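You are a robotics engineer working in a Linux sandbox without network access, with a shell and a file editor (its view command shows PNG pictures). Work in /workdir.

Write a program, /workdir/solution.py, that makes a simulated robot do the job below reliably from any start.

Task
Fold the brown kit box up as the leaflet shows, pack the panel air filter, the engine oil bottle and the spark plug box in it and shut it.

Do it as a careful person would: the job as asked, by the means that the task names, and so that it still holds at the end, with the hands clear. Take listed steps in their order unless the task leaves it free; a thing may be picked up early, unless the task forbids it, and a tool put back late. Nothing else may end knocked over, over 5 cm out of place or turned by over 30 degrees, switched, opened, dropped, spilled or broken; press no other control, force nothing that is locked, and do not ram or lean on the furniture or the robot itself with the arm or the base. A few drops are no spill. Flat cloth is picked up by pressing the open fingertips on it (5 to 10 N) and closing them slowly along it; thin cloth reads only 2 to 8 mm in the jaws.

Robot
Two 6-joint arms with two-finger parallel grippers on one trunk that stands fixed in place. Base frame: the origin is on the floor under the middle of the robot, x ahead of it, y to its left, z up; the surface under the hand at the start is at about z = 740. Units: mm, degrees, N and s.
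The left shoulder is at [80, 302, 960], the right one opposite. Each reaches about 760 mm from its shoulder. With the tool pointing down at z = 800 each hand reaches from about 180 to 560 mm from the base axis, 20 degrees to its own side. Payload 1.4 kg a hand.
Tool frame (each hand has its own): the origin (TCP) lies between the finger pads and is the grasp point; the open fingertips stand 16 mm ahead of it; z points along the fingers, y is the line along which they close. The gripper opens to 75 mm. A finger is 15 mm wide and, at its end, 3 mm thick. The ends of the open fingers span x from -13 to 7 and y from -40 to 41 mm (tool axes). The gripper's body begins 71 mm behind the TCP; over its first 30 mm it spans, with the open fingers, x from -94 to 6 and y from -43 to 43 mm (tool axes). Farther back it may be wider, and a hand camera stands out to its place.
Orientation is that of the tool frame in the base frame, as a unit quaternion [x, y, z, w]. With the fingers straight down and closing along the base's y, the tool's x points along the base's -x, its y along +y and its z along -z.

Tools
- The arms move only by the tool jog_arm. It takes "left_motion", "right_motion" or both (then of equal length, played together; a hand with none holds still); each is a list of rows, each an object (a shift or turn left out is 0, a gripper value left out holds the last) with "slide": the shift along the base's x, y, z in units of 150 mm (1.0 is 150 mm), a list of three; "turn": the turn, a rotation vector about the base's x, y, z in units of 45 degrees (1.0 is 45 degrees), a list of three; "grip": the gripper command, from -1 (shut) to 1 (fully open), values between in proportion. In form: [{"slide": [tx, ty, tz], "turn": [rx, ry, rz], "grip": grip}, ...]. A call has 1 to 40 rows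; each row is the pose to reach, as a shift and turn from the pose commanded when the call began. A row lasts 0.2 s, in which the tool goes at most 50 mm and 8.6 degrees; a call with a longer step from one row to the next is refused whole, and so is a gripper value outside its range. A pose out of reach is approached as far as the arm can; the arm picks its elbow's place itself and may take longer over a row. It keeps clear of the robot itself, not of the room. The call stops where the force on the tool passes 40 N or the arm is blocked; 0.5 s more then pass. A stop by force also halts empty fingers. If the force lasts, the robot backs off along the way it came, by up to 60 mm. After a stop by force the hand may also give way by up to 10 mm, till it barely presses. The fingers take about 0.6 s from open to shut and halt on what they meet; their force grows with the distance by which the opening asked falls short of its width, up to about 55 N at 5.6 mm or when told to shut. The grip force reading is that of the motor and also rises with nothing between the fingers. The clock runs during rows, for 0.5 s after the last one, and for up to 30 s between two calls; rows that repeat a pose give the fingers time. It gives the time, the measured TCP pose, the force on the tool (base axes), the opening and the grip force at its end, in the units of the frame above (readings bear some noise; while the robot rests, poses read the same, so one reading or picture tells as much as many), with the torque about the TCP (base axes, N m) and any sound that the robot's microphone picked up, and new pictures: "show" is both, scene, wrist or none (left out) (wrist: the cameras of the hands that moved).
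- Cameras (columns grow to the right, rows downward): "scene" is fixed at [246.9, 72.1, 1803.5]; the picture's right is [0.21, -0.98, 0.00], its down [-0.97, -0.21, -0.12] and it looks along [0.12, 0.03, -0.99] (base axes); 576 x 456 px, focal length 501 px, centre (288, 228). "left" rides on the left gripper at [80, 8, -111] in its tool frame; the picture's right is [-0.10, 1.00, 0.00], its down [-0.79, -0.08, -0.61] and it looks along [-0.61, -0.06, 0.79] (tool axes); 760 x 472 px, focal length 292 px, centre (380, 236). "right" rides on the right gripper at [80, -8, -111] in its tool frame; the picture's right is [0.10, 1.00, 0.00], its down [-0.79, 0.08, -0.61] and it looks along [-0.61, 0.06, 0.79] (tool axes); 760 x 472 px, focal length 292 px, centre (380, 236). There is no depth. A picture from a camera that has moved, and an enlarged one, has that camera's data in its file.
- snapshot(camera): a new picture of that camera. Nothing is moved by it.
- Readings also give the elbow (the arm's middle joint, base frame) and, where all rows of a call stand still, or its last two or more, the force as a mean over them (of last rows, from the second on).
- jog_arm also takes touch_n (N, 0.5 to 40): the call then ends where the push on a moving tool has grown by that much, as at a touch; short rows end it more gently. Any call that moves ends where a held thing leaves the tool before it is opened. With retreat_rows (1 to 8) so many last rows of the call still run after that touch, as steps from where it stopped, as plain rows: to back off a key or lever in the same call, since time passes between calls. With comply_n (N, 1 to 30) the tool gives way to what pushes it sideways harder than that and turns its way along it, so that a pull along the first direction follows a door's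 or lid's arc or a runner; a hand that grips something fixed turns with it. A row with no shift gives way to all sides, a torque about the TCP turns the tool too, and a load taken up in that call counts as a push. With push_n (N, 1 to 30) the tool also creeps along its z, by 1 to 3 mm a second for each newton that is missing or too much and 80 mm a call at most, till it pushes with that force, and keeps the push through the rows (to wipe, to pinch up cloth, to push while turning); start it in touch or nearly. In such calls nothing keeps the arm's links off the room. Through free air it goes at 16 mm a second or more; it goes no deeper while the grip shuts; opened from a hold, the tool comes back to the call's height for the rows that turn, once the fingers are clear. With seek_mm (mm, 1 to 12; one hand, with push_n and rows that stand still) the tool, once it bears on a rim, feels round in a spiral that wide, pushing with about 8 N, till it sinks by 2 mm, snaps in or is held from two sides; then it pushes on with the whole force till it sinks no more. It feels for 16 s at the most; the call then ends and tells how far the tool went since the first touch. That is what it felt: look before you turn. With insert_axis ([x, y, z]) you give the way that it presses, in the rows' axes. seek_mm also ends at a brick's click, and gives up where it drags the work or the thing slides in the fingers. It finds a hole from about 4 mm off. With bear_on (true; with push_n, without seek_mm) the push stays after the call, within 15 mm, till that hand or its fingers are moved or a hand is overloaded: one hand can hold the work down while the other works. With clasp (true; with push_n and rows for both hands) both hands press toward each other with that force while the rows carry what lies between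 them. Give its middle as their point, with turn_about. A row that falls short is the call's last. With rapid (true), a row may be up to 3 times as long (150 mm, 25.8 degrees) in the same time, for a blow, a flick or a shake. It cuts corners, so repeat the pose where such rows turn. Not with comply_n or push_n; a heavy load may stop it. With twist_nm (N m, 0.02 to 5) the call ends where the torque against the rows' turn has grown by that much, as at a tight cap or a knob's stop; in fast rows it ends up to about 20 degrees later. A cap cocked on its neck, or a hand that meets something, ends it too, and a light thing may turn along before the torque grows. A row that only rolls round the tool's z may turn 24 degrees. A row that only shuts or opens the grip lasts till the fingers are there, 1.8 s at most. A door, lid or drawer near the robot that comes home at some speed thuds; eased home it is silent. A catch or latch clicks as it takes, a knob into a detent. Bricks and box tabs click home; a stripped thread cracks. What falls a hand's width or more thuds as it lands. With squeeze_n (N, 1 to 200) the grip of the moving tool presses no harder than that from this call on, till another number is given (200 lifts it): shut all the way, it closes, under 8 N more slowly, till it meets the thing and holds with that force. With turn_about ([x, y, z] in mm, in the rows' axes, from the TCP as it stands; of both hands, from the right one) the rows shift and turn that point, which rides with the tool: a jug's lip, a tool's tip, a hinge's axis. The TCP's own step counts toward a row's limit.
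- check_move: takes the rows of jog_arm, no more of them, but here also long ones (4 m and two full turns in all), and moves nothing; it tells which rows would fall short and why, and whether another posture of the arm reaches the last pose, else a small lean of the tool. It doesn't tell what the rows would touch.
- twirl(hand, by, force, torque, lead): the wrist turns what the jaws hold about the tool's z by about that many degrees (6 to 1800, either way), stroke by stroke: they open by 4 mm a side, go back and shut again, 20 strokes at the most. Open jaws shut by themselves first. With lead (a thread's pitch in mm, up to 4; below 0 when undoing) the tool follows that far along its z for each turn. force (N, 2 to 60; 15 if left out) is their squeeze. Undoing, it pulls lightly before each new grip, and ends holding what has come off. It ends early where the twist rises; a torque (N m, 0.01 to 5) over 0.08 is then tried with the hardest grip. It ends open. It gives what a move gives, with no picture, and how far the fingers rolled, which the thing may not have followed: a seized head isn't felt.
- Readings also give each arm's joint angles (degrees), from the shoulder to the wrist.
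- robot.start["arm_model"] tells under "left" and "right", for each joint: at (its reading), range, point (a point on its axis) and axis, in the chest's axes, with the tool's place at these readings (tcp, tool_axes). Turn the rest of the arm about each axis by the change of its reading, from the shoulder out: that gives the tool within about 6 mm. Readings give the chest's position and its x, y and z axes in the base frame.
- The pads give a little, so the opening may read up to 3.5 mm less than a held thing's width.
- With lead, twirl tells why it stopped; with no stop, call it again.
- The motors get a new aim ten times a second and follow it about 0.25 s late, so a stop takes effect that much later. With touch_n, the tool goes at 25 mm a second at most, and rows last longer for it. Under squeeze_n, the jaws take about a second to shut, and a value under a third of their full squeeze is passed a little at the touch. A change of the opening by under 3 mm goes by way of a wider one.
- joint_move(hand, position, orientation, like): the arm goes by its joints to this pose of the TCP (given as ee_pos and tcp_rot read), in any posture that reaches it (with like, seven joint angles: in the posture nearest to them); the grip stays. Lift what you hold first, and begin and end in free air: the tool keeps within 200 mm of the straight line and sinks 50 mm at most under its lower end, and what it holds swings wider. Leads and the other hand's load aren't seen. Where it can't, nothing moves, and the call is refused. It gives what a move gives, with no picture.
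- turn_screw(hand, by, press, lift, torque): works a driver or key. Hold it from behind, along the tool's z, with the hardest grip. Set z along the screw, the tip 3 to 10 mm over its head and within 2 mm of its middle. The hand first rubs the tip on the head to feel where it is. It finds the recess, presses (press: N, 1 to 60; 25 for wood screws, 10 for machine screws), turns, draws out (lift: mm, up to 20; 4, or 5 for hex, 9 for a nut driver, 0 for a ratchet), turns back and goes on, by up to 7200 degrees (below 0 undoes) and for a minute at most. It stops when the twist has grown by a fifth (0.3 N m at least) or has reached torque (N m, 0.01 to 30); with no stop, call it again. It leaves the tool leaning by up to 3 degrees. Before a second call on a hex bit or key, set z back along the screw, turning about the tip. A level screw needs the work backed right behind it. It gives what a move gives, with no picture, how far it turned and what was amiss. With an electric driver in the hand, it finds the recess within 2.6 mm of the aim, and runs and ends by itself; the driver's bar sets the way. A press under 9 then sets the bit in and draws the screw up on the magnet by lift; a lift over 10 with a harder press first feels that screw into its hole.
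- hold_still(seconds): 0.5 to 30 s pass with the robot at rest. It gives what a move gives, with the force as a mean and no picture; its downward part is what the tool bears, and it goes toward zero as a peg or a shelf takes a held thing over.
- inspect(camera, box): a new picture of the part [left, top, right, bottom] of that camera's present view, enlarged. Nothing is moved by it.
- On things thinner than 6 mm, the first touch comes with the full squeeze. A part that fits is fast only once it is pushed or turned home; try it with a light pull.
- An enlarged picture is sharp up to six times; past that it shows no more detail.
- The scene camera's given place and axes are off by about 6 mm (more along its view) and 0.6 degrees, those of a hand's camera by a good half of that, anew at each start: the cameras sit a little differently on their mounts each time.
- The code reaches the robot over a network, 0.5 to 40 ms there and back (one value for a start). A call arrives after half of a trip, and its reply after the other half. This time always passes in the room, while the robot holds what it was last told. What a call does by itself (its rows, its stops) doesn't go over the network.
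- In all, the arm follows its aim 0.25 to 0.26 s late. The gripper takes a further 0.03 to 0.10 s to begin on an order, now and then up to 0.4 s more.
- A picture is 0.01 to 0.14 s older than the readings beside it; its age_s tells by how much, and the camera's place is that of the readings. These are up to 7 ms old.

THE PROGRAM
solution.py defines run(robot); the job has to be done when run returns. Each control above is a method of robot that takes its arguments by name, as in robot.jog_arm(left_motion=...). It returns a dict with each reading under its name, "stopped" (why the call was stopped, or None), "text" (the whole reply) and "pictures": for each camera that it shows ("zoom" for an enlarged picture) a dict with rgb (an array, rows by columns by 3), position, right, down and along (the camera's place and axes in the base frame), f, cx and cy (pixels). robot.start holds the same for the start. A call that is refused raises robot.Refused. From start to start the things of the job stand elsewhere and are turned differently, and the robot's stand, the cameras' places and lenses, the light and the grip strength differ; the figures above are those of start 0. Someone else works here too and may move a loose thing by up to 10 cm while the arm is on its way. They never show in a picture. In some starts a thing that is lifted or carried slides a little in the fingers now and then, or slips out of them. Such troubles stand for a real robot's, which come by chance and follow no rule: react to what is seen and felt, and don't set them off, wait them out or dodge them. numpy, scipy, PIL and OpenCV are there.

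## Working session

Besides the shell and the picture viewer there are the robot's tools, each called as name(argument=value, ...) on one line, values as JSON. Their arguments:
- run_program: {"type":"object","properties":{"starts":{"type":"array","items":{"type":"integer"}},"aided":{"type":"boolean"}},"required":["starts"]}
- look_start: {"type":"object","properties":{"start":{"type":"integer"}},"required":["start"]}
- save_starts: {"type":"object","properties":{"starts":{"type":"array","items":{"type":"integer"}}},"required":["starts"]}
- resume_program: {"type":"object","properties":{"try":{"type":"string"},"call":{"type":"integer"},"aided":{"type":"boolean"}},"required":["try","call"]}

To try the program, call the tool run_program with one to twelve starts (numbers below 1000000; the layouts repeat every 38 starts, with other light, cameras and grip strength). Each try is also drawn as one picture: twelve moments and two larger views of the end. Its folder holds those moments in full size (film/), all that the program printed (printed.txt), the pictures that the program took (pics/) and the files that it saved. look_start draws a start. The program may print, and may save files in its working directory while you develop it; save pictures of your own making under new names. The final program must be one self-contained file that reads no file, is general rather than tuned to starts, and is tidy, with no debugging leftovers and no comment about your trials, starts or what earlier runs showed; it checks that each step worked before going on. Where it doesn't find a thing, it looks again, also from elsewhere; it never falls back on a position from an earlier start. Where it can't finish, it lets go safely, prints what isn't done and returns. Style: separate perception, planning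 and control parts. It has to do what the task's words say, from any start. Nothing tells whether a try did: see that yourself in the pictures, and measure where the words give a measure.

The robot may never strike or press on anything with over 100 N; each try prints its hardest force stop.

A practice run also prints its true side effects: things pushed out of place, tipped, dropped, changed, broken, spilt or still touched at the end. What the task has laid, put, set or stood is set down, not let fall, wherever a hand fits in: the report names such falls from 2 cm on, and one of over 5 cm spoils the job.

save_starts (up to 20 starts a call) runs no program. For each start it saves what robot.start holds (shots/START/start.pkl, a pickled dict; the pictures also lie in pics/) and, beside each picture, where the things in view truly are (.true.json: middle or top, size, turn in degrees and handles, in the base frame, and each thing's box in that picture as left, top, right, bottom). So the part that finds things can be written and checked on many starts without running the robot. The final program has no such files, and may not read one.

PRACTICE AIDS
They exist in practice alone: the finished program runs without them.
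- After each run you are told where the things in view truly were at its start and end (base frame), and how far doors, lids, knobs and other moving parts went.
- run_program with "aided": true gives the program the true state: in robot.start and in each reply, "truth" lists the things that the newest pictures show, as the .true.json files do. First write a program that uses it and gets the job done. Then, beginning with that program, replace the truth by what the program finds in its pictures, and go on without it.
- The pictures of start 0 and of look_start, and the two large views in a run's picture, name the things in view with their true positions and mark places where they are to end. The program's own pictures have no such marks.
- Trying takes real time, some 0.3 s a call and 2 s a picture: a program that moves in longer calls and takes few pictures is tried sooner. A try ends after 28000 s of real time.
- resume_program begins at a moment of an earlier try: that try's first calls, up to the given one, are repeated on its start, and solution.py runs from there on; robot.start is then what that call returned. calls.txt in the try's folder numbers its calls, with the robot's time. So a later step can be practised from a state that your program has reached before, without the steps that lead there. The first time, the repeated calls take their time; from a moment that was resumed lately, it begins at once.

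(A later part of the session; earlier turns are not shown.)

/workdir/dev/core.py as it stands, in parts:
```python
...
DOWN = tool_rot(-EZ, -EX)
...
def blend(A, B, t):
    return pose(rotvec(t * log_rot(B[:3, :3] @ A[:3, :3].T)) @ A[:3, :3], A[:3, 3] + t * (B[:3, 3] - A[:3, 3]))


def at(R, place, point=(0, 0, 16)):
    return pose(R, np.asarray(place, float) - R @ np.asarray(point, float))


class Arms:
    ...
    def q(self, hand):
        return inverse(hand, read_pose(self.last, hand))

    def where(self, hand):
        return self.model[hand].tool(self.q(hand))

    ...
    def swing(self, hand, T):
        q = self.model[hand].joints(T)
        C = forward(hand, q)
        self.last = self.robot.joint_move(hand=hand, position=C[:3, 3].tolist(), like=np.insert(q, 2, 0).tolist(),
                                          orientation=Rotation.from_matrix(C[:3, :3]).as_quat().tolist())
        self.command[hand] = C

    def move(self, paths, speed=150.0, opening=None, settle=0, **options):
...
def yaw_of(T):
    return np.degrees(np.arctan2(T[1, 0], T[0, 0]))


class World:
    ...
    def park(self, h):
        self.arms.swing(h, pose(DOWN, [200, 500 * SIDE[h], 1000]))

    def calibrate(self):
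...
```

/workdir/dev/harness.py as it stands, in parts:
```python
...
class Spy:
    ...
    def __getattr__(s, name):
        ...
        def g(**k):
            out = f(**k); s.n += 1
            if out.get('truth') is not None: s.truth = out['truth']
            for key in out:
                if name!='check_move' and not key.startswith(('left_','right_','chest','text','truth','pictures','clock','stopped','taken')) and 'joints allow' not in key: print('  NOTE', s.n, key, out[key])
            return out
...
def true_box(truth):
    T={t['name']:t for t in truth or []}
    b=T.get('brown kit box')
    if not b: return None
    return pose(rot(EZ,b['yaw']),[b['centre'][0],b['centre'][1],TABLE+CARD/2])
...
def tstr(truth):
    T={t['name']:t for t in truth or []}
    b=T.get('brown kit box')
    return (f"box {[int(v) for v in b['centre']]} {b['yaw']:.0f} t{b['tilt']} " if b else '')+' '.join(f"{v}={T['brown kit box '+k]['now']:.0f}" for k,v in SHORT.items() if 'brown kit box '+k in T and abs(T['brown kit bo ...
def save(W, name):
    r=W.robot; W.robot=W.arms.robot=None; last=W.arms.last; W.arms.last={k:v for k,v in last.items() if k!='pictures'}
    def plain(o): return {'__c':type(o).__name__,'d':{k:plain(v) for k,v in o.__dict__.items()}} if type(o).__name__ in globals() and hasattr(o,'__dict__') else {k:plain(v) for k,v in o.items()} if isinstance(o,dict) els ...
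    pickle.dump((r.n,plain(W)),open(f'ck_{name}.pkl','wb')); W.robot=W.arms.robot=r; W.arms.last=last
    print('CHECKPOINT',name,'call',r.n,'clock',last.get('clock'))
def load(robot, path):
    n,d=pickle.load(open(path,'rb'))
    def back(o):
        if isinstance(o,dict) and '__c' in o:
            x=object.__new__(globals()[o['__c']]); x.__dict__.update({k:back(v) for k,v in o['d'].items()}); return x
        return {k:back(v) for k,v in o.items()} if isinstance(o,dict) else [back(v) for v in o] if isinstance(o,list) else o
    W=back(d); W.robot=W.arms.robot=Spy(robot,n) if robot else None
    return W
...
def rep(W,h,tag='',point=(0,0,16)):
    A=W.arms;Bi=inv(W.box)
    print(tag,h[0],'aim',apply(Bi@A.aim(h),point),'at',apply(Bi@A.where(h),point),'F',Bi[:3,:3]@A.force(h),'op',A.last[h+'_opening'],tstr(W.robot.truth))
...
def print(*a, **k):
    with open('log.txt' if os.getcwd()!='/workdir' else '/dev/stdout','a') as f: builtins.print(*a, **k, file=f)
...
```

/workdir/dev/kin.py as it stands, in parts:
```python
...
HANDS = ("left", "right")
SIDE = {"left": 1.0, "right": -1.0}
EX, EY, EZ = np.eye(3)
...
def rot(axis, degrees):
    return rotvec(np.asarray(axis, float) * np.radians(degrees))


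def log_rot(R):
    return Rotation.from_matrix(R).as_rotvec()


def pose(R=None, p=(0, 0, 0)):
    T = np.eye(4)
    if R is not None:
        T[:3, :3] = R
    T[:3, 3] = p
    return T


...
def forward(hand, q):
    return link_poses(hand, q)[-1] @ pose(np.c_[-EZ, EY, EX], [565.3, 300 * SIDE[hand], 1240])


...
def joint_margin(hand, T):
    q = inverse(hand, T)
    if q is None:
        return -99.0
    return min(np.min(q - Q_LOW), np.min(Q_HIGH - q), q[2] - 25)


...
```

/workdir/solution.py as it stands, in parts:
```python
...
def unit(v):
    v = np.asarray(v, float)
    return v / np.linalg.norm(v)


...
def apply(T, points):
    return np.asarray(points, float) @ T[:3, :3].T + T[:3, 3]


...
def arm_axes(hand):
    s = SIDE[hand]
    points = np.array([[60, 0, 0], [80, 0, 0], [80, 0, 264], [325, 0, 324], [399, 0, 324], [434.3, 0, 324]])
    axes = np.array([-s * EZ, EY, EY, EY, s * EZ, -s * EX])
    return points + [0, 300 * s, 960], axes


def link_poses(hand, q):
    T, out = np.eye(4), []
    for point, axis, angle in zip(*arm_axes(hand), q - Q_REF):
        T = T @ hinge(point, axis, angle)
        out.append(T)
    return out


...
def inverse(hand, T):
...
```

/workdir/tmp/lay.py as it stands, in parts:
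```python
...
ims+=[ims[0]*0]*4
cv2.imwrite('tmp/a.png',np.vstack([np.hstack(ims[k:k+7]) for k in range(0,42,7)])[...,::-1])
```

resume_program(try="013_start20", call=41, aided=true)

```text
start 20: the program ran to its end; ended at 133 s after 26 calls; force stops 0; side effects: kit box is still touched; picture: runs/017_start20/film.png
truly, at the start (base frame, mm): brown kit box middle [395.0, 50.0, 741.0], turned -103.0 degrees; panel air filter middle [624.0, 298.0, 750.0], turned 89.0 degrees; brown kit box inside top [399.0, 49.0, 743.0], turned -103.0 degrees; engine oil bottle middle [614.0, -149.0, 752.0], turned -11.0 degrees; spark plug box middle [498.0, 354.0, 752.0], turned 75.0 degrees; brown kit box right front ear middle [284.0, -43.0, 741.0], turned to -0.0 degrees (shut 90.0, open 0.0); brown kit box right outer wall middle [367.0, -69.0, 741.0], turned to -0.0 degrees (shut 90.0, open 0.0); brown kit box right wall top middle [360.0, -100.0, 741.0], turned to 0.0 degrees (shut 90.0, open 0.0); brown kit box front wall middle [310.0, 70.0, 741.0], turned to 0.0 degrees (shut 90.0, open 0.0); brown kit box right inner wall middle [353.0, -131.0, 741.0], turned to 0.0 degrees (shut 90.0, open 0.0); brown kit box right back ear middle [453.0, -82.0, 741.0], turned to 0.0 degrees (shut 90.0, open 0.0); brown kit box back wall middle [481.0, 30.0, 741.0], turned to -0.0 degrees (shut 90.0, open 0.0); brown kit box left front ear middle [337.0, 183.0, 741.0], turned to -0.0 degrees (shut 90.0, open 0.0); brown kit box left outer wall middle [423.0, 170.0, 741.0], turned to -0.0 degrees (shut 90.0, open 0.0); brown kit box right lid wing middle [543.0, -90.0, 741.0], turned to 0.0 degrees (shut 90.0, open 0.0); brown kit box left wall top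 middle [431.0, 201.0, 741.0], turned to 0.0 degrees (shut 90.0, open 0.0)
truly, at the end (base frame, mm): brown kit box middle [371.0, 23.0, 741.0], turned -102.0 degrees; panel air filter middle [624.0, 298.0, 750.0], turned 89.0 degrees; brown kit box inside top [375.0, 22.0, 743.0], turned -102.0 degrees; engine oil bottle middle [614.0, -149.0, 752.0], turned -11.0 degrees; spark plug box middle [498.0, 354.0, 752.0], turned 75.0 degrees; brown kit box left outer wall middle [397.0, 142.0, 742.0], turned to 0.1 degrees (shut 90.0, open 0.0); brown kit box left back ear middle [480.0, 118.0, 742.0], turned to 0.1 degrees (shut 90.0, open 0.0); brown kit box left wall top middle [404.0, 174.0, 742.0], turned to 0.0 degrees (shut 90.0, open 0.0); brown kit box back wall middle [457.0, 4.0, 741.0], turned to 0.0 degrees (shut 90.0, open 0.0); brown kit box left inner wall middle [410.0, 205.0, 742.0], turned to 0.0 degrees (shut 90.0, open 0.0); brown kit box right front ear middle [262.0, -72.0, 742.0], turned to 0.0 degrees (shut 90.0, open 0.0); brown kit box left front ear middle [311.0, 154.0, 742.0], turned to 0.0 degrees (shut 90.0, open 0.0); brown kit box front wall middle [285.0, 41.0, 742.0], turned to 0.1 degrees (shut 90.0, open 0.0); brown kit box left lid wing middle [565.0, 87.0, 741.0], turned to 0.0 degrees (shut 90.0, open 0.0); brown kit box right wall top middle [338.0, -129.0, 742.0], turned to -0.0 degrees (shut 90.0, open 0.0); brown kit box right outer wall middle [345.0, -97.0, 742.0], turned to 0.1 degrees (shut 90.0, open 0.0)
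truly, parts that move: brown kit box right front ear turns from 90 (shut) to 0 (open) degrees: -0 at the start, -0 to -0 on the way, 0 at the end; brown kit box right outer wall turns from 90 (shut) to 0 (open) degrees: -0 at the start, -0 to 0.1 on the way, 0.1 at the end; brown kit box right wall top turns from 90 (shut) to 0 (open) degrees: 0 at the start, 0 to 0 on the way, -0 at the end; brown kit box front wall turns from 90 (shut) to 0 (open) degrees: 0 at the start, 0 to 0.1 on the way, 0.1 at the end; brown kit box right inner wall turns from 90 (shut) to 0 (open) degrees: 0 at the start, 0 to 0 on the way, -0 at the end; brown kit box right back ear turns from 90 (shut) to 0 (open) degrees: 0 at the start, 0 to 0 on the way, 0 at the end; brown kit box back wall turns from 90 (shut) to 0 (open) degrees: -0 at the start, -0 to -0 on the way, 0 at the end; brown kit box left front ear turns from 90 (shut) to 0 (open) degrees: -0 at the start, -0 to -0 on the way, 0 at the end
```

```bash
cd /workdir; ./lg
```

```text
runs/017_start20
[ 20.8  37.1 153.9 -45.8  45.8  49.2]
[ 21.4  25.4 154.7 -35.2  46.1  49.8]
[ 28.   21.6 150.4 -31.8  50.5  56.6]
[ 34.1  32.6 144.5 -40.2  54.7  62. ]
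  NOTE 44 right hand out of reach, approached as far as the arm can row 3 (row 3: the arm would meet the robot's body; short by 18.0 mm and 0.0 degrees)
 r aim [126.4 -92.  -21. ] at [164.2 -92.3  31.6] F [0.3 0.7 2.2] op 74.9 box [370, 25, 741] -102 t0 
top 0 r aim [132. -92.  -0.] at [169.8 -92.1  49.8] F [-0.7 -0.4 -1.4] op 74.9 box [370, 25, 741] -102 t0 
back box [370, 24, 741] -102 t0 
top 15 r aim [130.6 -92.   10.9] at [170.5 -92.   61.7] F [-0.5 -0.1 -1.7] op 74.9 box [370, 24, 741] -102 t0 
back box [370, 24, 741] -102 t0 
top 30 r aim [126.4 -92.   21. ] at [165.  -93.5  72.7] F [ 0.2 -0.  -2. ] op 74.9 box [370, 24, 741] -102 t0 
back box [370, 24, 741] -102 t0 
top 45 r aim [119.7 -92.   29.7] at [158.  -93.5  81.8] F [ 0.1  0.2 -2. ] op 74.9 box [371, 24, 741] -102 t0 
back box [371, 24, 741] -102 t0 
top 60 r aim [111.  -92.   36.4] at [148.6 -93.4  87.4] F [ 0.3  0.4 -1.7] op 74.9 box [371, 24, 741] -102 t0 
back box [371, 24, 741] -102 t0 
top 90 r aim [ 90. -92.  42.] at [128.4 -95.6  94. ] F [ 1.5 -1.6  0.7] op 74.9 box [371, 24, 741] -102 t0 
back box [371, 24, 741] -102 t0 
top 120 r aim [ 69.  -92.   36.4] at [106.6 -94.4  89.3] F [ 1.7 -1.4  0.9] op 74.9 box [371, 24, 741] -102 t0 
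shot a box [371, 24, 741] -102 t0 
back box [371, 24, 741] -102 t0 
top 140 r aim [ 57.9 -92.   27. ] at [ 96.8 -94.8  79.6] F [ 1.4 -1.1  1.3] op 74.9 box [371, 24, 741] -102 t0 
back box [371, 24, 741] -102 t0 
later box [371, 23, 741] -102 t0 
later box [371, 23, 741] -102 t0 
shot a box [371, 23, 741] -102 t0 
real 87
```

```bash
cd /workdir; cat > dev/e8.py <<'E'
import re
def main(robot):
    W=World(robot);A=W.arms
    for h in HANDS: W.park(h)
    rng=np.random.default_rng(0);h='right';D=[]
    def row(C,G): return {"slide": ((G[:3, 3] - C[:3, 3]) / 150).tolist(),"turn": (log_rot(G[:3, :3] @ C[:3, :3].T) / (np.pi / 4)).tolist()}
    def probe(T0,T1,kind):
        if min(joint_margin(h,blend(T0,T1,t)) for t in np.linspace(0,1,6))<8: return 0
        C=A.command[h]
        r=robot.check_move(right_motion=[row(C,T0),row(C,T1)])
        D.append((kind,T0,T1,r['text'],A.q('left')));return 1
    A.swing(h,pose(rot(EZ,20)@rot(EY,-20)@DOWN,[400,-250,900]))
    n=0
    while n<500:
        R=rot(EZ,rng.uniform(-30,120))@rot(EY,-rng.uniform(0,70))@rot(EZ,rng.uniform(-130,130))@DOWN
        y,z=rng.uniform(-300,120),rng.uniform(720,930)
        n+=probe(pose(R,[380,y,z]),pose(R,[rng.uniform(100,250),y,z]),'body')
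    for k in range(4):
        A.swing('left',pose(rot(EZ,[-45,-90,-10,-60][k])@rot(EY,-[10,40,30,20][k])@rot(EZ,[0,70,-60,-80][k])@DOWN,[400,20,850]))
        n=0
        while n<120:
            R=rot(EZ,rng.uniform(-30,120))@rot(EY,-rng.uniform(0,70))@rot(EZ,rng.uniform(-130,130))@DOWN
            x,z=rng.uniform(300,520),rng.uniform(780,950)
            n+=probe(pose(R,[x,-260,z]),pose(R,[x,60,z]),'arm')
    pickle.dump(D,open('probe.pkl','wb'))
E
./mk dev/e8.py
```

```text
(no output)
```

run_program(starts=[5], aided=true)

```text
start 5: the program ran to its end; ended at 31 s after 988 calls; force stops 0; side effects: none; picture: runs/018_start5/film.png
truly, at the start (base frame, mm): brown kit box middle [447.0, 116.0, 741.0], turned -91.0 degrees; panel air filter middle [707.0, 382.0, 750.0], turned 102.0 degrees; brown kit box inside top [451.0, 116.0, 743.0], turned -91.0 degrees; engine oil bottle middle [606.0, -219.0, 752.0], turned -38.0 degrees; spark plug box middle [587.0, 332.0, 752.0], turned -159.0 degrees; brown kit box right front ear middle [357.0, 2.0, 741.0], turned to -0.0 degrees (shut 90.0, open 0.0); brown kit box right inner wall middle [442.0, -70.0, 741.0], turned to 0.0 degrees (shut 90.0, open 0.0); brown kit box right wall top middle [443.0, -38.0, 741.0], turned to 0.0 degrees (shut 90.0, open 0.0); brown kit box right outer wall middle [444.0, -6.0, 741.0], turned to -0.0 degrees (shut 90.0, open 0.0); brown kit box front wall middle [359.0, 118.0, 741.0], turned to -0.0 degrees (shut 90.0, open 0.0); brown kit box right back ear middle [531.0, -2.0, 741.0], turned to 0.0 degrees (shut 90.0, open 0.0); brown kit box left front ear middle [363.0, 234.0, 741.0], turned to -0.0 degrees (shut 90.0, open 0.0); brown kit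 box back wall middle [535.0, 114.0, 741.0], turned to -0.0 degrees (shut 90.0, open 0.0); brown kit box left inner wall middle [451.0, 303.0, 741.0], turned to 0.0 degrees (shut 90.0, open 0.0); brown kit box left outer wall middle [449.0, 239.0, 741.0], turned to -0.0 degrees (shut 90.0, open 0.0); brown kit box right lid wing middle [620.0, 9.0, 741.0], turned to 0.0 degrees (shut 90.0, open 0.0)
truly, at the end (base frame, mm): brown kit box middle [447.0, 116.0, 741.0], turned -91.0 degrees; panel air filter middle [707.0, 382.0, 750.0], turned 102.0 degrees; brown kit box inside top [451.0, 116.0, 743.0], turned -91.0 degrees; engine oil bottle middle [606.0, -219.0, 752.0], turned -38.0 degrees; spark plug box middle [587.0, 332.0, 752.0], turned -159.0 degrees; brown kit box right front ear middle [357.0, 2.0, 741.0], turned to -0.0 degrees (shut 90.0, open 0.0); brown kit box right outer wall middle [444.0, -6.0, 741.0], turned to -0.0 degrees (shut 90.0, open 0.0); brown kit box right wall top middle [443.0, -38.0, 741.0], turned to 0.0 degrees (shut 90.0, open 0.0); brown kit box right inner wall middle [442.0, -70.0, 741.0], turned to 0.0 degrees (shut 90.0, open 0.0); brown kit box front wall middle [359.0, 118.0, 741.0], turned to -0.0 degrees (shut 90.0, open 0.0); brown kit box right back ear middle [531.0, -2.0, 741.0], turned to 0.0 degrees (shut 90.0, open 0.0); brown kit box back wall middle [535.0, 114.0, 741.0], turned to -0.0 degrees (shut 90.0, open 0.0); brown kit box right lid wing middle [620.0, 9.0, 741.0], turned to 0.0 degrees (shut 90.0, open 0.0); brown kit box left front ear middle [363.0, 234.0, 741.0], turned to -0.0 degrees (shut 90.0, open 0.0); brown kit box left outer wall middle [449.0, 239.0, 741.0], turned to -0.0 degrees (shut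 90.0, open 0.0); brown kit box lid middle [621.0, 112.0, 741.0], turned to -0.0 degrees (shut 90.0, open 0.0)
truly, parts that move: brown kit box right front ear turns from 90 (shut) to 0 (open) degrees: -0 at the start, -0 to -0 on the way, -0 at the end; brown kit box right inner wall turns from 90 (shut) to 0 (open) degrees: 0 at the start, 0 to 0 on the way, 0 at the end; brown kit box right wall top turns from 90 (shut) to 0 (open) degrees: 0 at the start, 0 to 0 on the way, 0 at the end; brown kit box right outer wall turns from 90 (shut) to 0 (open) degrees: -0 at the start, -0 to -0 on the way, -0 at the end; brown kit box front wall turns from 90 (shut) to 0 (open) degrees: -0 at the start, -0 to -0 on the way, -0 at the end; brown kit box right back ear turns from 90 (shut) to 0 (open) degrees: 0 at the start, 0 to 0 on the way, 0 at the end; brown kit box left front ear turns from 90 (shut) to 0 (open) degrees: -0 at the start, -0 to -0 on the way, -0 at the end; brown kit box back wall turns from 90 (shut) to 0 (open) degrees: -0 at the start, -0 to -0 on the way, -0 at the end
```

```bash
cd /workdir; ./lg; python3 - <<'E'
import pickle,glob,re,collections
D=pickle.load(open(sorted(glob.glob('runs/*/probe.pkl'))[-1],'rb'))
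c=collections.Counter((d[0],re.sub(r'[-\d.]+ (mm|degrees)','N',d[3].split(';')[0])) for d in D)
for k,v in c.most_common(): print(v,k)
print([d[3] for d in D if 'row 2' in d[3]][:3])
E
```

```text
runs/018_start5
real 166
398 ('arm', 'right hand would fall short: row 2 (row 2: the arm would meet the other arm')
348 ('body', "right hand would fall short: row 2 (row 2: the arm would meet the robot's body")
151 ('body', 'every row is in reach')
81 ('arm', 'every row is in reach')
1 ('body', "right hand would fall short: row 1, 2 (row 1: the arm would meet the robot's body")
1 ('arm', "right hand would fall short: row 1, 2 (row 1: the arm would meet the robot's body")
["right hand would fall short: row 2 (row 2: the arm would meet the robot's body; short by 53.0 mm and 0.0 degrees; no clear posture reaches the last pose from here)", "right hand would fall short: row 2 (row 2: the arm would meet the robot's body; short by 81.0 mm and 0.0 degrees; no clear posture reaches the last pose from here; it does with the tool turned by [-16.0, 25.0, 6.0] degrees about the base axes)", "right hand would fall short: row 2 (row 2: the arm would meet the robot's body; short by 142.0 mm and 0.0 degrees; no clear posture reaches the last pose from here; it does with the tool turned by [0.0, 14.0, -6.0] degrees about the base axes)"]
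```

```bash
cd /workdir; cat > tmp/pr.py <<'E'
import sys;sys.path.insert(0,'.')
from solution import *
import re
D=pickle.load(open('runs/018_start5/probe.pkl','rb'))
S=[]
for kind,T0,T1,txt,ql in D:
    if 'row 1' in txt: continue
    m=re.search(r'short by ([\d.]+)',txt);s=float(m[1]) if m else 0
    T=T1.copy();T[:3,3]+=s*unit(T0[:3,3]-T1[:3,3]);S.append((kind,T,bool(m),ql))
if __name__=='__main__':
    im=np.full((800,1500,3),255,'u1')
    for kind,T,hit,ql in S:
        if kind!='body': continue
        q=inverse('right',T);L=link_poses('right',q);P=arm_axes('right')[0]
        for k,p in enumerate([apply(T,[80,-8,-118]),apply(L[3],P[4]),apply(L[2],P[3])]):
            cv2.circle(im,(int(500*k+100+p[0]),int(1150-p[2])),2,(0,0,255) if hit else (0,160,0),-1)
            cv2.circle(im,(int(500*k+100+p[0]),int(560-p[1]*.5)),2,(0,0,255) if hit else (0,160,0),-1)
    for k in range(3):
        for x in range(0,400,50): cv2.line(im,(500*k+100+x,0),(500*k+100+x,800),(200,200,200));cv2.putText(im,str(x),(500*k+100+x,12),0,.35,0)
    for z in range(700,1150,50): cv2.line(im,(0,1150-z),(1500,1150-z),(200,200,200));cv2.putText(im,str(z),(0,1150-z),0,.4,0)
    cv2.imwrite('tmp/a.png',im)
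E
python3 tmp/pr.py
```

```text
(no output)
```

View /workdir/tmp/a.png

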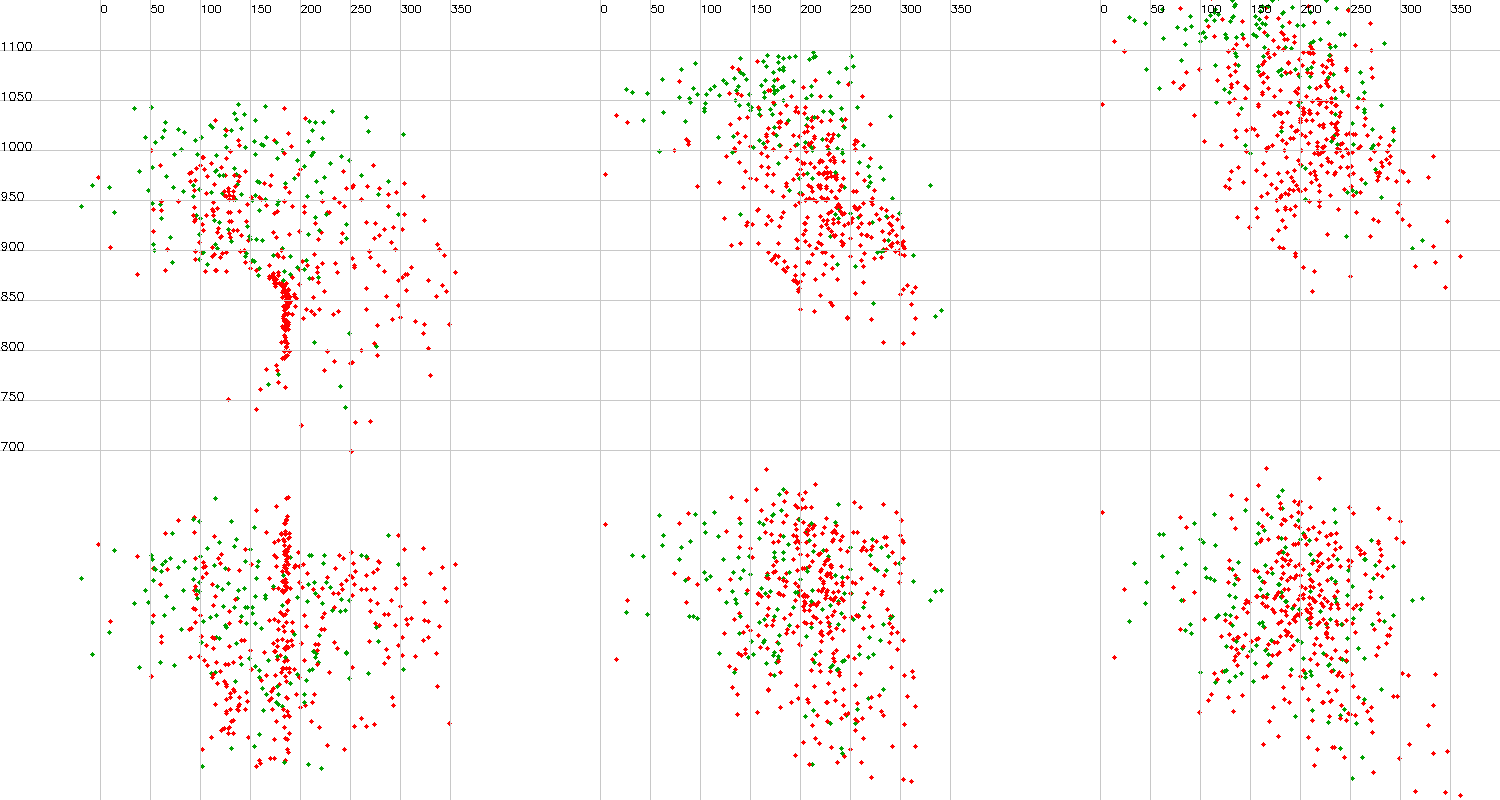

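```bash
cd /workdir; cat > tmp/pr2.py <<'E'
import sys;sys.path.insert(0,'tmp')
from pr import *
# capsules: link(5=tool frame), a, b, r, mirrored
CAP=[(6,(80,0,-118),(80,0,-119),18,0),(6,(70,0,-122),(-20,0,-122),8,0),
(6,(0,38,12),(-4,48,-48),8,1),(6,(-4,38,10),(-85,48,-50),8,1),
(6,(-15,22,-75),(-73,22,-75),22,1),(6,(-44,0,-100),(-44,0,-166),30,0),
(3,(399,0,324),(399,0,380),30,0),(3,(325,-20,324),(325,20,324),30,0),(2,(120,0,324),(325,0,324),28,0),(1,(80,-20,264),(80,20,264),35,0)]
def unpack(x):
    return [(c[0],np.add(c[1],x[7*i:7*i+3]),np.add(c[2],x[7*i+3:7*i+6]),c[3]+x[7*i+6],c[4]) for i,c in enumerate(CAP)]
def frames(h,q):
    L=link_poses(h,q);o=pose(None,[0,300*SIDE[h],960]);F=forward(h,q)
    if h=='right': F=F@np.diag([1,-1,1,1.])
    return [l@o for l in L]+[F]
FR=np.array([frames('right',inverse('right',T)) for _,T,_,_ in S]);FL=np.array([frames('left',s[3]) for s in S])
hit=np.array([s[2] for s in S]);body=np.array([s[0]=='body' for s in S])
def balls(F,C):
    P,R=[],[]
    for l,a,b,r,m in C:
        n=2+int(np.linalg.norm(np.subtract(*CAP[[c[0] is l and c is not None for c in CAP].index(True)][1:3]))/1e9)+4
        p=np.linspace(a,b,n)
        if m: p=np.r_[p,p*[1,-1,1]]
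        P.append(np.einsum('nij,kj->nki',F[:,l,:3,:3],p)+F[:,l,None,:3,3]);R+=[r]*len(p)
    return np.concatenate(P,1),np.array(R)
def gaps(x):
    C=unpack(x);P,R=balls(FR,C);d=np.zeros(len(S))
    Pb=P[body];d[body]=(np.hypot((Pb[...,0]-150-x[-4]).clip(0),(abs(Pb[...,2]-830-x[-3])-20-x[-2]).clip(0))-R).min(1)
    Q,_=balls(FL[~body],C);Pa=P[~body]
    d2=(Pa**2).sum(2)[:,:,None]+(Q**2).sum(2)[:,None]-2*Pa@Q.transpose(0,2,1)
    d[~body]=(np.sqrt(d2)-R[:,None]-R).min((1,2))
    return d-15-x[-1]
def f(x):
    g=gaps(x);return np.r_[np.where(hit,g,g.clip(None,0))/2,x/8]
x=np.zeros(7*len(CAP)+4)
g=gaps(x);print(np.percentile(g[hit&body],[1,10,50,90,99]),np.percentile(g[hit&~body],[1,10,50,90,99]))
o=least_squares(f,x+.01,loss='soft_l1',max_nfev=25,diff_step=None)
g=gaps(o.x);print(np.percentile(g[hit&body],[1,10,50,90,99]),np.percentile(g[hit&~body],[1,10,50,90,99]),g[~hit].min())
for c in unpack(o.x): print(c)
print(o.x[-4:]+[150,830,20,15])
E
time python3 tmp/pr2.py
```

```text
[-7.3 -3.7  3.5 14.4 63.7] [-53.5 -43.3 -23.4  -0.1  13.8]
[-6.2 -0.  -0.  -0.  30.6] [-9.1 -4.3  0.1  4.7 10.3] -8.869425450380735
(6, array([  85.1,    4.2, -139.8]), array([ 112.8,   -0. , -110.2]), np.float64(9.253834630467114), 0)
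(6, array([  74.8,   -6.5, -124.6]), array([ -20.8,    0.8, -132.1]), np.float64(7.224635250325015), 0)
(6, array([13.7, 39.7, 29.8]), array([  4.6,  64.5, -69.8]), np.float64(9.246386173506494), 1)
(6, array([-6. , 44.2, 13.5]), array([-97. ,  60.8, -66.1]), np.float64(9.271920448507887), 1)
(6, array([ -2.3,  19.9, -79. ]), array([-98.5,  21.1, -86.4]), np.float64(7.872638791547784), 1)
(6, array([ -55.1,   -4. , -109.6]), array([ -62.8,  -22.3, -169.6]), np.float64(8.041208888846615), 0)
(3, array([381.7,  -4.7, 354.3]), array([396.7,  -0.7, 398.2]), np.float64(36.397068062545756), 0)
(3, array([327.2, -22.7, 337. ]), array([330.5,  22.3, 337.7]), np.float64(32.43580148213384), 0)
(2, array([121.2,  10.7, 328.7]), array([311. ,  -1.9, 310.5]), np.float64(39.051777537876816), 0)
(1, array([ 80., -20., 264.]), array([ 80.,  20., 264.]), np.float64(34.99999999845343), 0)
[185.2 831.3  51.5  -9.2]
real	0m48.846s
user	0m46.943s
sys	0m4.005s
```

```bash
cd /workdir; cat > dev/e9.py <<'E'
def main(robot):
    robot=Spy(robot);W=World(robot);A=W.arms
    W.calibrate();save(W,'cal')
    robot.snapshot(camera='scene')
    def drag(G,tilt,op,depth,speed):
        B=W.box;print('== drag',tilt,op,depth,speed,'goal',G[:2,3],yaw_of(G))
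        R={h:rot(EZ,-35*SIDE[h])@rot(EY,-tilt)@DOWN for h in HANDS}
        P=lambda h,B,z:at(R[h],apply(B,[-130*SIDE[h],20,z]))
        A.move({h:P(h,B,25) for h in HANDS},opening={h:op for h in HANDS},settle=3)
        A.move({h:P(h,B,1.4-depth) for h in HANDS},speed=50,settle=3)
        for h in HANDS: rep(W,h)
        for t0 in (0,.5):
            A.move({h:[P(h,blend(B,G,t0+t),1.4-depth) for t in (.25,.5)] for h in HANDS},speed=speed)
            for h in HANDS: rep(W,h)
        A.move({h:P(h,G,25) for h in HANDS},speed=50)
        W.box=true_box(robot.truth);print(tstr(robot.truth))
    for h in HANDS: A.swing(h,at(rot(EZ,-35*SIDE[h])@DOWN,apply(W.box,[-130*SIDE[h],20,80])))
    G=lambda x,y,a:pose(rot(EZ,a),[x,y,741.4])
    drag(G(450,50,-90),0,0,3,50)
    drag(G(450,-10,-90),20,0,2,50)
    drag(G(450,-10,-70),20,0,2,100)
    drag(G(450,0,-90),10,40,4,30)
    drag(G(405,0,-90),20,0,2,50)
    save(W,'placed')
E
./mk dev/e9.py
```

```text
(no output)
```

run_program(starts=[5], aided=true)

```text
start 5: the program ran to its end; ended at 40 s after 37 calls; force stops 0; side effects: none; picture: runs/019_start5/film.png
truly, at the start (base frame, mm): brown kit box middle [447.0, 116.0, 741.0], turned -91.0 degrees; panel air filter middle [707.0, 382.0, 750.0], turned 102.0 degrees; brown kit box inside top [451.0, 116.0, 743.0], turned -91.0 degrees; engine oil bottle middle [606.0, -219.0, 752.0], turned -38.0 degrees; spark plug box middle [587.0, 332.0, 752.0], turned -159.0 degrees; brown kit box right front ear middle [357.0, 2.0, 741.0], turned to -0.0 degrees (shut 90.0, open 0.0); brown kit box right inner wall middle [442.0, -70.0, 741.0], turned to 0.0 degrees (shut 90.0, open 0.0); brown kit box right wall top middle [443.0, -38.0, 741.0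], turned to 0.0 degrees (shut 90.0, open 0.0); brown kit box right outer wall middle [444.0, -6.0, 741.0], turned to -0.0 degrees (shut 90.0, open 0.0); brown kit box front wall middle [359.0, 118.0, 741.0], turned to -0.0 degrees (shut 90.0, open 0.0); brown kit box right back ear middle [531.0, -2.0, 741.0], turned to 0.0 degrees (shut 90.0, open 0.0); brown kit box left front ear middle [363.0, 234.0, 741.0], turned to -0.0 degrees (shut 90.0, open 0.0); brown kit box back wall middle [535.0, 114.0, 741.0], turned to -0.0 degrees (shut 90.0, open 0.0); brown kit box left inner wall middle [451.0, 303.0, 741.0], turned to 0.0 degrees (shut 90.0, open 0.0); brown kit box left outer wall middle [449.0, 239.0, 741.0], turned to -0.0 degrees (shut 90.0, open 0.0); brown kit box right lid wing middle [620.0, 9.0, 741.0], turned to 0.0 degrees (shut 90.0, open 0.0)
truly, at the end (base frame, mm): brown kit box middle [447.0, 116.0, 741.0], turned -91.0 degrees; panel air filter middle [707.0, 382.0, 750.0], turned 102.0 degrees; brown kit box inside top [451.0, 116.0, 743.0], turned -91.0 degrees; engine oil bottle middle [606.0, -219.0, 752.0], turned -38.0 degrees; spark plug box middle [587.0, 332.0, 752.0], turned -159.0 degrees; brown kit box left outer wall middle [449.0, 239.0, 741.0], turned to -0.0 degrees (shut 90.0, open 0.0); brown kit box left wall top middle [450.0, 271.0, 741.0], turned to 0.0 degrees (shut 90.0, open 0.0); brown kit box left inner wall middle [451.0, 303.0, 741.0], turned to 0.0 degrees (shut 90.0, open 0.0); brown kit box left back ear middle [536.0, 230.0, 741.0], turned to 0.0 degrees (shut 90.0, open 0.0); brown kit box left front ear middle [363.0, 234.0, 741.0], turned to -0.0 degrees (shut 90.0, open 0.0); brown kit box back wall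 middle [535.0, 114.0, 741.0], turned to -0.0 degrees (shut 90.0, open 0.0); brown kit box left lid wing middle [625.0, 216.0, 741.0], turned to 0.0 degrees (shut 90.0, open 0.0); brown kit box front wall middle [359.0, 118.0, 741.0], turned to -0.0 degrees (shut 90.0, open 0.0); brown kit box lid middle [621.0, 112.0, 741.0], turned to -0.0 degrees (shut 90.0, open 0.0); brown kit box right outer wall middle [444.0, -6.0, 741.0], turned to -0.0 degrees (shut 90.0, open 0.0); brown kit box right back ear middle [531.0, -2.0, 741.0], turned to 0.0 degrees (shut 90.0, open 0.0)
truly, parts that move: brown kit box right front ear turns from 90 (shut) to 0 (open) degrees: -0 at the start, -0 to -0 on the way, -0 at the end; brown kit box right inner wall turns from 90 (shut) to 0 (open) degrees: 0 at the start, 0 to 0 on the way, 0 at the end; brown kit box right wall top turns from 90 (shut) to 0 (open) degrees: 0 at the start, 0 to 0 on the way, 0 at the end; brown kit box right outer wall turns from 90 (shut) to 0 (open) degrees: -0 at the start, -0 to -0 on the way, -0 at the end; brown kit box front wall turns from 90 (shut) to 0 (open) degrees: -0 at the start, -0 to -0 on the way, -0 at the end; brown kit box right back ear turns from 90 (shut) to 0 (open) degrees: 0 at the start, 0 to 0 on the way, 0 at the end; brown kit box left front ear turns from 90 (shut) to 0 (open) degrees: -0 at the start, -0 to -0 on the way, -0 at the end; brown kit box back wall turns from 90 (shut) to 0 (open) degrees: -0 at the start, -0 to -0 on the way, -0 at the end
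```

```bash
cd /workdir; ./lg
```

```text
runs/019_start5
  NOTE 4 2.33 times; it has an f, cx and cy of its own 
blank 0.9040134 [436.5 108.4 741.4] -91.54098194410547 192 [ 2.1 11.7  8.9  0.6 -0.  -0.1]
left [1.6 1.4 1.4 0.7 0.9 1.9] [-0.5 -1.6  1.1  0.1 -0.6  0.  -0.3  0.1  0.2 -1.  -0.6 -2.5 -1.6  1.4  3.8  0.1 -0.3 -0.1]
right [0.7 1.3 1.4 1.  0.4 1.7] [14.2 -7.2 -4.  -0.5 -0.7 -0.  -0.4  0.2 -0.6  3.  -2.5  2.4 -1.9  4.1 -5.8 -0.2 -0.2 -0.1]
CHECKPOINT cal call 34 clock 38.6
Traceback (most recent call last):
  File "solution.py", line 443, in run
    try: main(robot)
         ~~~~^^^^^^^
  File "solution.py", line 463, in main
    for h in HANDS: A.swing(h,at(rot(EZ,-35*SIDE[h])@DOWN,apply(W.box,[-130*SIDE[h],20,80])))
                    ~~~~~~~^^^^^^^^^^^^^^^^^^^^^^^^^^^^^^^^^^^^^^^^^^^^^^^^^^^^^^^^^^^^^^^^^^
  File "solution.py", line 256, in swing
    C = forward(hand, q)
  File "solution.py", line 69, in forward
    return link_poses(hand, q)[-1] @ pose(np.c_[-EZ, EY, EX], [565.3, 300 * SIDE[hand], 1240])
           ~~~~~~~~~~^^^^^^^^^
  File "solution.py", line 62, in link_poses
    for point, axis, angle in zip(*arm_axes(hand), q - Q_REF):
                                                   ~~^~~~~~~
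TypeError: unsupported operand type(s) for -: 'NoneType' and 'float'

real 45
```

```bash
cd /workdir; sed -i "s/'stopped','taken'))/'stopped','taken')) and 'times;' not in key/" dev/harness.py; python3 - <<'E'
s=open('dev/e9.py').read()
s=s.replace("""robot=Spy(robot);W=World(robot);A=W.arms
    W.calibrate();save(W,'cal')""","W=load(robot,'/workdir/runs/019_start5/ck_cal.pkl');A=W.arms;robot=W.robot")
s=s.replace("at(rot(EZ,-35*SIDE[h])@DOWN","at(rot(EZ,-35*SIDE[h])@rot(EY,-20)@DOWN").replace("-90),0,0,3,50","-90),30,0,3,50").replace("10,40,4,30","0,40,3,30")
open('dev/e9.py','w').write(s)
E
./mk dev/e9.py
```

```text
(no output)
```

resume_program(try="019_start5", call=34, aided=true)

```text
start 5: the program ran to its end; ended at 77 s after 29 calls; force stops 0; side effects: none; picture: runs/020_start5/film.png
truly, at the start (base frame, mm): brown kit box middle [447.0, 116.0, 741.0], turned -91.0 degrees; panel air filter middle [707.0, 382.0, 750.0], turned 102.0 degrees; brown kit box inside top [451.0, 116.0, 743.0], turned -91.0 degrees; engine oil bottle middle [606.0, -219.0, 752.0], turned -38.0 degrees; spark plug box middle [587.0, 332.0, 752.0], turned -159.0 degrees; brown kit box right front ear middle [357.0, 2.0, 741.0], turned to -0.0 degrees (shut 90.0, open 0.0); brown kit box right inner wall middle [442.0, -70.0, 741.0], turned to 0.0 degrees (shut 90.0, open 0.0); brown kit box right wall top middle [443.0, -38.0, 741.0], turned to 0.0 degrees (shut 90.0, open 0.0); brown kit box right outer wall middle [444.0, -6.0, 741.0], turned to -0.0 degrees (shut 90.0, open 0.0); brown kit box front wall middle [359.0, 118.0, 741.0], turned to -0.0 degrees (shut 90.0, open 0.0); brown kit box right back ear middle [531.0, -2.0, 741.0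], turned to 0.0 degrees (shut 90.0, open 0.0); brown kit box left front ear middle [363.0, 234.0, 741.0], turned to -0.0 degrees (shut 90.0, open 0.0); brown kit box back wall middle [535.0, 114.0, 741.0], turned to -0.0 degrees (shut 90.0, open 0.0); brown kit box left inner wall middle [451.0, 303.0, 741.0], turned to 0.0 degrees (shut 90.0, open 0.0); brown kit box left outer wall middle [449.0, 239.0, 741.0], turned to -0.0 degrees (shut 90.0, open 0.0); brown kit box right lid wing middle [620.0, 9.0, 741.0], turned to 0.0 degrees (shut 90.0, open 0.0)
truly, at the end (base frame, mm): brown kit box middle [428.0, 0.0, 742.0], turned -87.0 degrees; panel air filter middle [707.0, 382.0, 750.0], turned 102.0 degrees; brown kit box inside top [432.0, 0.0, 743.0], turned -87.0 degrees; engine oil bottle middle [606.0, -219.0, 752.0], turned -38.0 degrees; spark plug box middle [587.0, 332.0, 752.0], turned -159.0 degrees; brown kit box left outer wall middle [422.0, 123.0, 741.0], turned to -0.0 degrees (shut 90.0, open 0.0); brown kit box left wall top middle [421.0, 155.0, 742.0], turned to 0.6 degrees (shut 90.0, open 0.0); brown kit box right outer wall middle [434.0, -122.0, 742.0], turned to -0.0 degrees (shut 90.0, open 0.0); brown kit box right wall top middle [435.0, -155.0, 742.0], turned to 0.4 degrees (shut 90.0, open 0.0); brown kit box left inner wall middle [419.0, 187.0, 742.0], turned to -0.0 degrees (shut 90.0, open 0.0); brown kit box right inner wall middle [437.0, -186.0, 742.0], turned to -0.0 degrees (shut 90.0, open 0.0); brown kit box right front ear middle [347.0, -120.0, 742.0], turned to 0.1 degrees (shut 90.0, open 0.0); brown kit box left front ear middle [336.0, 112.0, 742.0], turned to 0.0 degrees (shut 90.0, open 0.0); brown kit box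 left back ear middle [509.0, 120.0, 742.0], turned to 0.0 degrees (shut 90.0, open 0.0); brown kit box right back ear middle [520.0, -112.0, 742.0], turned to 0.1 degrees (shut 90.0, open 0.0); brown kit box front wall middle [340.0, -4.0, 742.0], turned to 0.1 degrees (shut 90.0, open 0.0)
truly, parts that move: brown kit box right front ear turns from 90 (shut) to 0 (open) degrees: -0 at the start, -0 to 0.1 on the way, 0.1 at the end; brown kit box right inner wall turns from 90 (shut) to 0 (open) degrees: 0 at the start, 0 to 0 on the way, -0 at the end; brown kit box right wall top turns from 90 (shut) to 0 (open) degrees: 0 at the start, 0 to 0.4 on the way, 0.4 at the end; brown kit box right outer wall turns from 90 (shut) to 0 (open) degrees: -0 at the start, -0 to -0 on the way, -0 at the end; brown kit box front wall turns from 90 (shut) to 0 (open) degrees: -0 at the start, -0 to 0.1 on the way, 0.1 at the end; brown kit box right back ear turns from 90 (shut) to 0 (open) degrees: 0 at the start, 0 to 0.1 on the way, 0.1 at the end; brown kit box left front ear turns from 90 (shut) to 0 (open) degrees: -0 at the start, -0 to -0 on the way, 0 at the end; brown kit box back wall turns from 90 (shut) to 0 (open) degrees: -0 at the start, -0 to -0 on the way, 0 at the end
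```

```bash
cd /workdir; ./lg
```

```text
runs/020_start5
== drag 30 0 3 50 goal [450.  50.] -90.0
 l aim [-130.    19.9   -1.6] at [-130.2   19.8    2.9] F [-0.7 -3.3 10. ] op 0.0 box [447, 116, 741] -91 t0 
 r aim [130.   20.   -1.6] at [129.5  19.5   2.5] F [ 1.2 -2.1  6.8] op 0.0 box [447, 116, 741] -91 t0 
 l aim [-97.2  20.9  -1.6] at [-106.7   28.8    2.7] F [-3.3 -2.6  8.5] op 0.0 box [454, 100, 742] -92 t0 
 r aim [162.8  23.2  -1.6] at [152.5  28.    3.6] F [-2.7  1.5  3. ] op 0.0 box [454, 100, 742] -92 t0 
 l aim [-64.4  21.8  -1.6] at [-70.3  30.4   3.5] F [-2.2 -2.7  4.9] op 0.0 box [456, 72, 742] -91 t0 
 r aim [195.6  26.4  -1.6] at [187.5  32.1   3.9] F [-3.3  1.9  0.5] op 0.0 box [456, 72, 742] -91 t0 
box [456, 71, 742] -91 t0 
== drag 20 0 2 50 goal [450. -10.] -90.0
 l aim [-130.    19.9   -0.6] at [-129.3   19.4    2.1] F [-0.9 -3.2  5.5] op 0.0 box [456, 71, 741] -91 t0 
 r aim [130.   19.9  -0.6] at [129.5  19.4   2. ] F [ 0.7 -1.1  2.7] op 0.0 box [456, 71, 741] -91 t0 
 l aim [-89.6  16.5  -0.6] at [-98.9  21.4   2.1] F [-3.8 -1.9  5.8] op 0.0 box [459, 49, 742] -91 t0 
 r aim [170.4  18.8  -0.6] at [158.9  23.5   2.4] F [-3.9  1.9  4. ] op 0.0 box [459, 49, 742] -91 t0 
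 l aim [-49.3  13.1  -0.6] at [-57.1  18.9   2.2] F [-2.5 -3.5  5.7] op 0.0 box [458, 16, 741] -91 t0 
 r aim [210.8  17.6  -0.6] at [199.1  24.3   2.5] F [-3.   0.2  3.6] op 0.0 box [458, 16, 741] -91 t0 
box [457, 14, 742] -91 t0 
== drag 20 0 2 100 goal [450. -10.] -70.0
 l aim [-130.    19.9   -0.6] at [-131.5   20.     2. ] F [-0.4 -2.4  5.2] op 0.0 box [457, 14, 741] -91 t0 
 r aim [130.   19.9  -0.6] at [129.9  19.2   2.2] F [ 0.6 -1.1  5.4] op 0.0 box [457, 14, 741] -91 t0 
 l aim [-119.4   -7.4   -0.6] at [-121.5    7.1    3.2] F [-0.8  3.7  2.6] op 0.0 box [459, 12, 742] -89 t0 
 r aim [136.3  40.   -0.6] at [134.6  28.    1.4] F [-0.5 -4.3  7.9] op 0.0 box [459, 12, 742] -89 t0 
 l aim [-104.4  -34.6   -0.6] at [-105.7  -20.9    3.1] F [0.3 4.4 0.8] op 0.0 box [461, 7, 741] -83 t0 
 r aim [138.3  58.6  -0.6] at [136.4  45.2   1.2] F [ 1.4 -7.7  7.2] op 0.0 box [461, 7, 741] -83 t0 
box [461, 7, 742] -83 t0 
== drag 0 40 3 30 goal [450.   0.] -90.0
 l aim [-130.    19.9   -1.6] at [-129.4   19.     0.8] F [0.3 0.6 1.6] op 40.0 box [461, 7, 742] -83 t0 
 r aim [130.   20.   -1.6] at [128.9  19.9   0.2] F [ 0.6 -1.3  2.2] op 40.0 box [461, 7, 742] -83 t0 
 l aim [-125.8   22.    -1.6] at [-127.5   18.5    0.6] F [-4.6 -4.   2.5] op 40.0 box [460, 6, 741] -83 t0 
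 r aim [133.8   6.1  -1.6] at [129.6  17.1   0.5] F [-1.6  6.9  5.1] op 39.9 box [460, 6, 741] -83 t0 
 l aim [-121.    23.9   -1.6] at [-122.    22.     0.4] F [-4.6 -5.3  2.9] op 40.0 box [453, 3, 741] -86 t0 
 r aim [137.1  -7.8  -1.6] at [132.7   3.5   0.7] F [-1.4  6.2  6.8] op 39.9 box [453, 3, 741] -86 t0 
box [453, 3, 742] -86 t0 
== drag 20 0 2 50 goal [405.   0.] -90.0
 l aim [-130.    19.9   -0.6] at [-131.2   20.     2.5] F [-0.1 -0.6  3.6] op 0.0 box [453, 3, 741] -86 t0 
 r aim [130.   19.9  -0.6] at [131.1  19.7   2.2] F [-0.3 -0.3  3.9] op 0.0 box [453, 3, 741] -86 t0 
 l aim [-129.4    0.4   -0.6] at [-127.9   12.3    2.8] F [0.5 4.8 3. ] op 0.0 box [447, 2, 741] -86 t0 
 r aim [130.5  -8.7  -0.6] at [128.8   4.5   3.1] F [-1.6  4.3  2.3] op 0.0 box [447, 2, 741] -86 t0 
 l aim [-128.7  -19.1   -0.6] at [-126.1   -6.9    3.2] F [-0.5  4.2  2.4] op 0.0 box [430, 0, 741] -87 t0 
 r aim [130.7 -37.3  -0.6] at [127.8 -21.6   3. ] F [-0.6  3.5  3.5] op 0.0 box [430, 0, 741] -87 t0 
box [428, 0, 742] -87 t0 
CHECKPOINT placed call 62 clock 77.4
real 51
```

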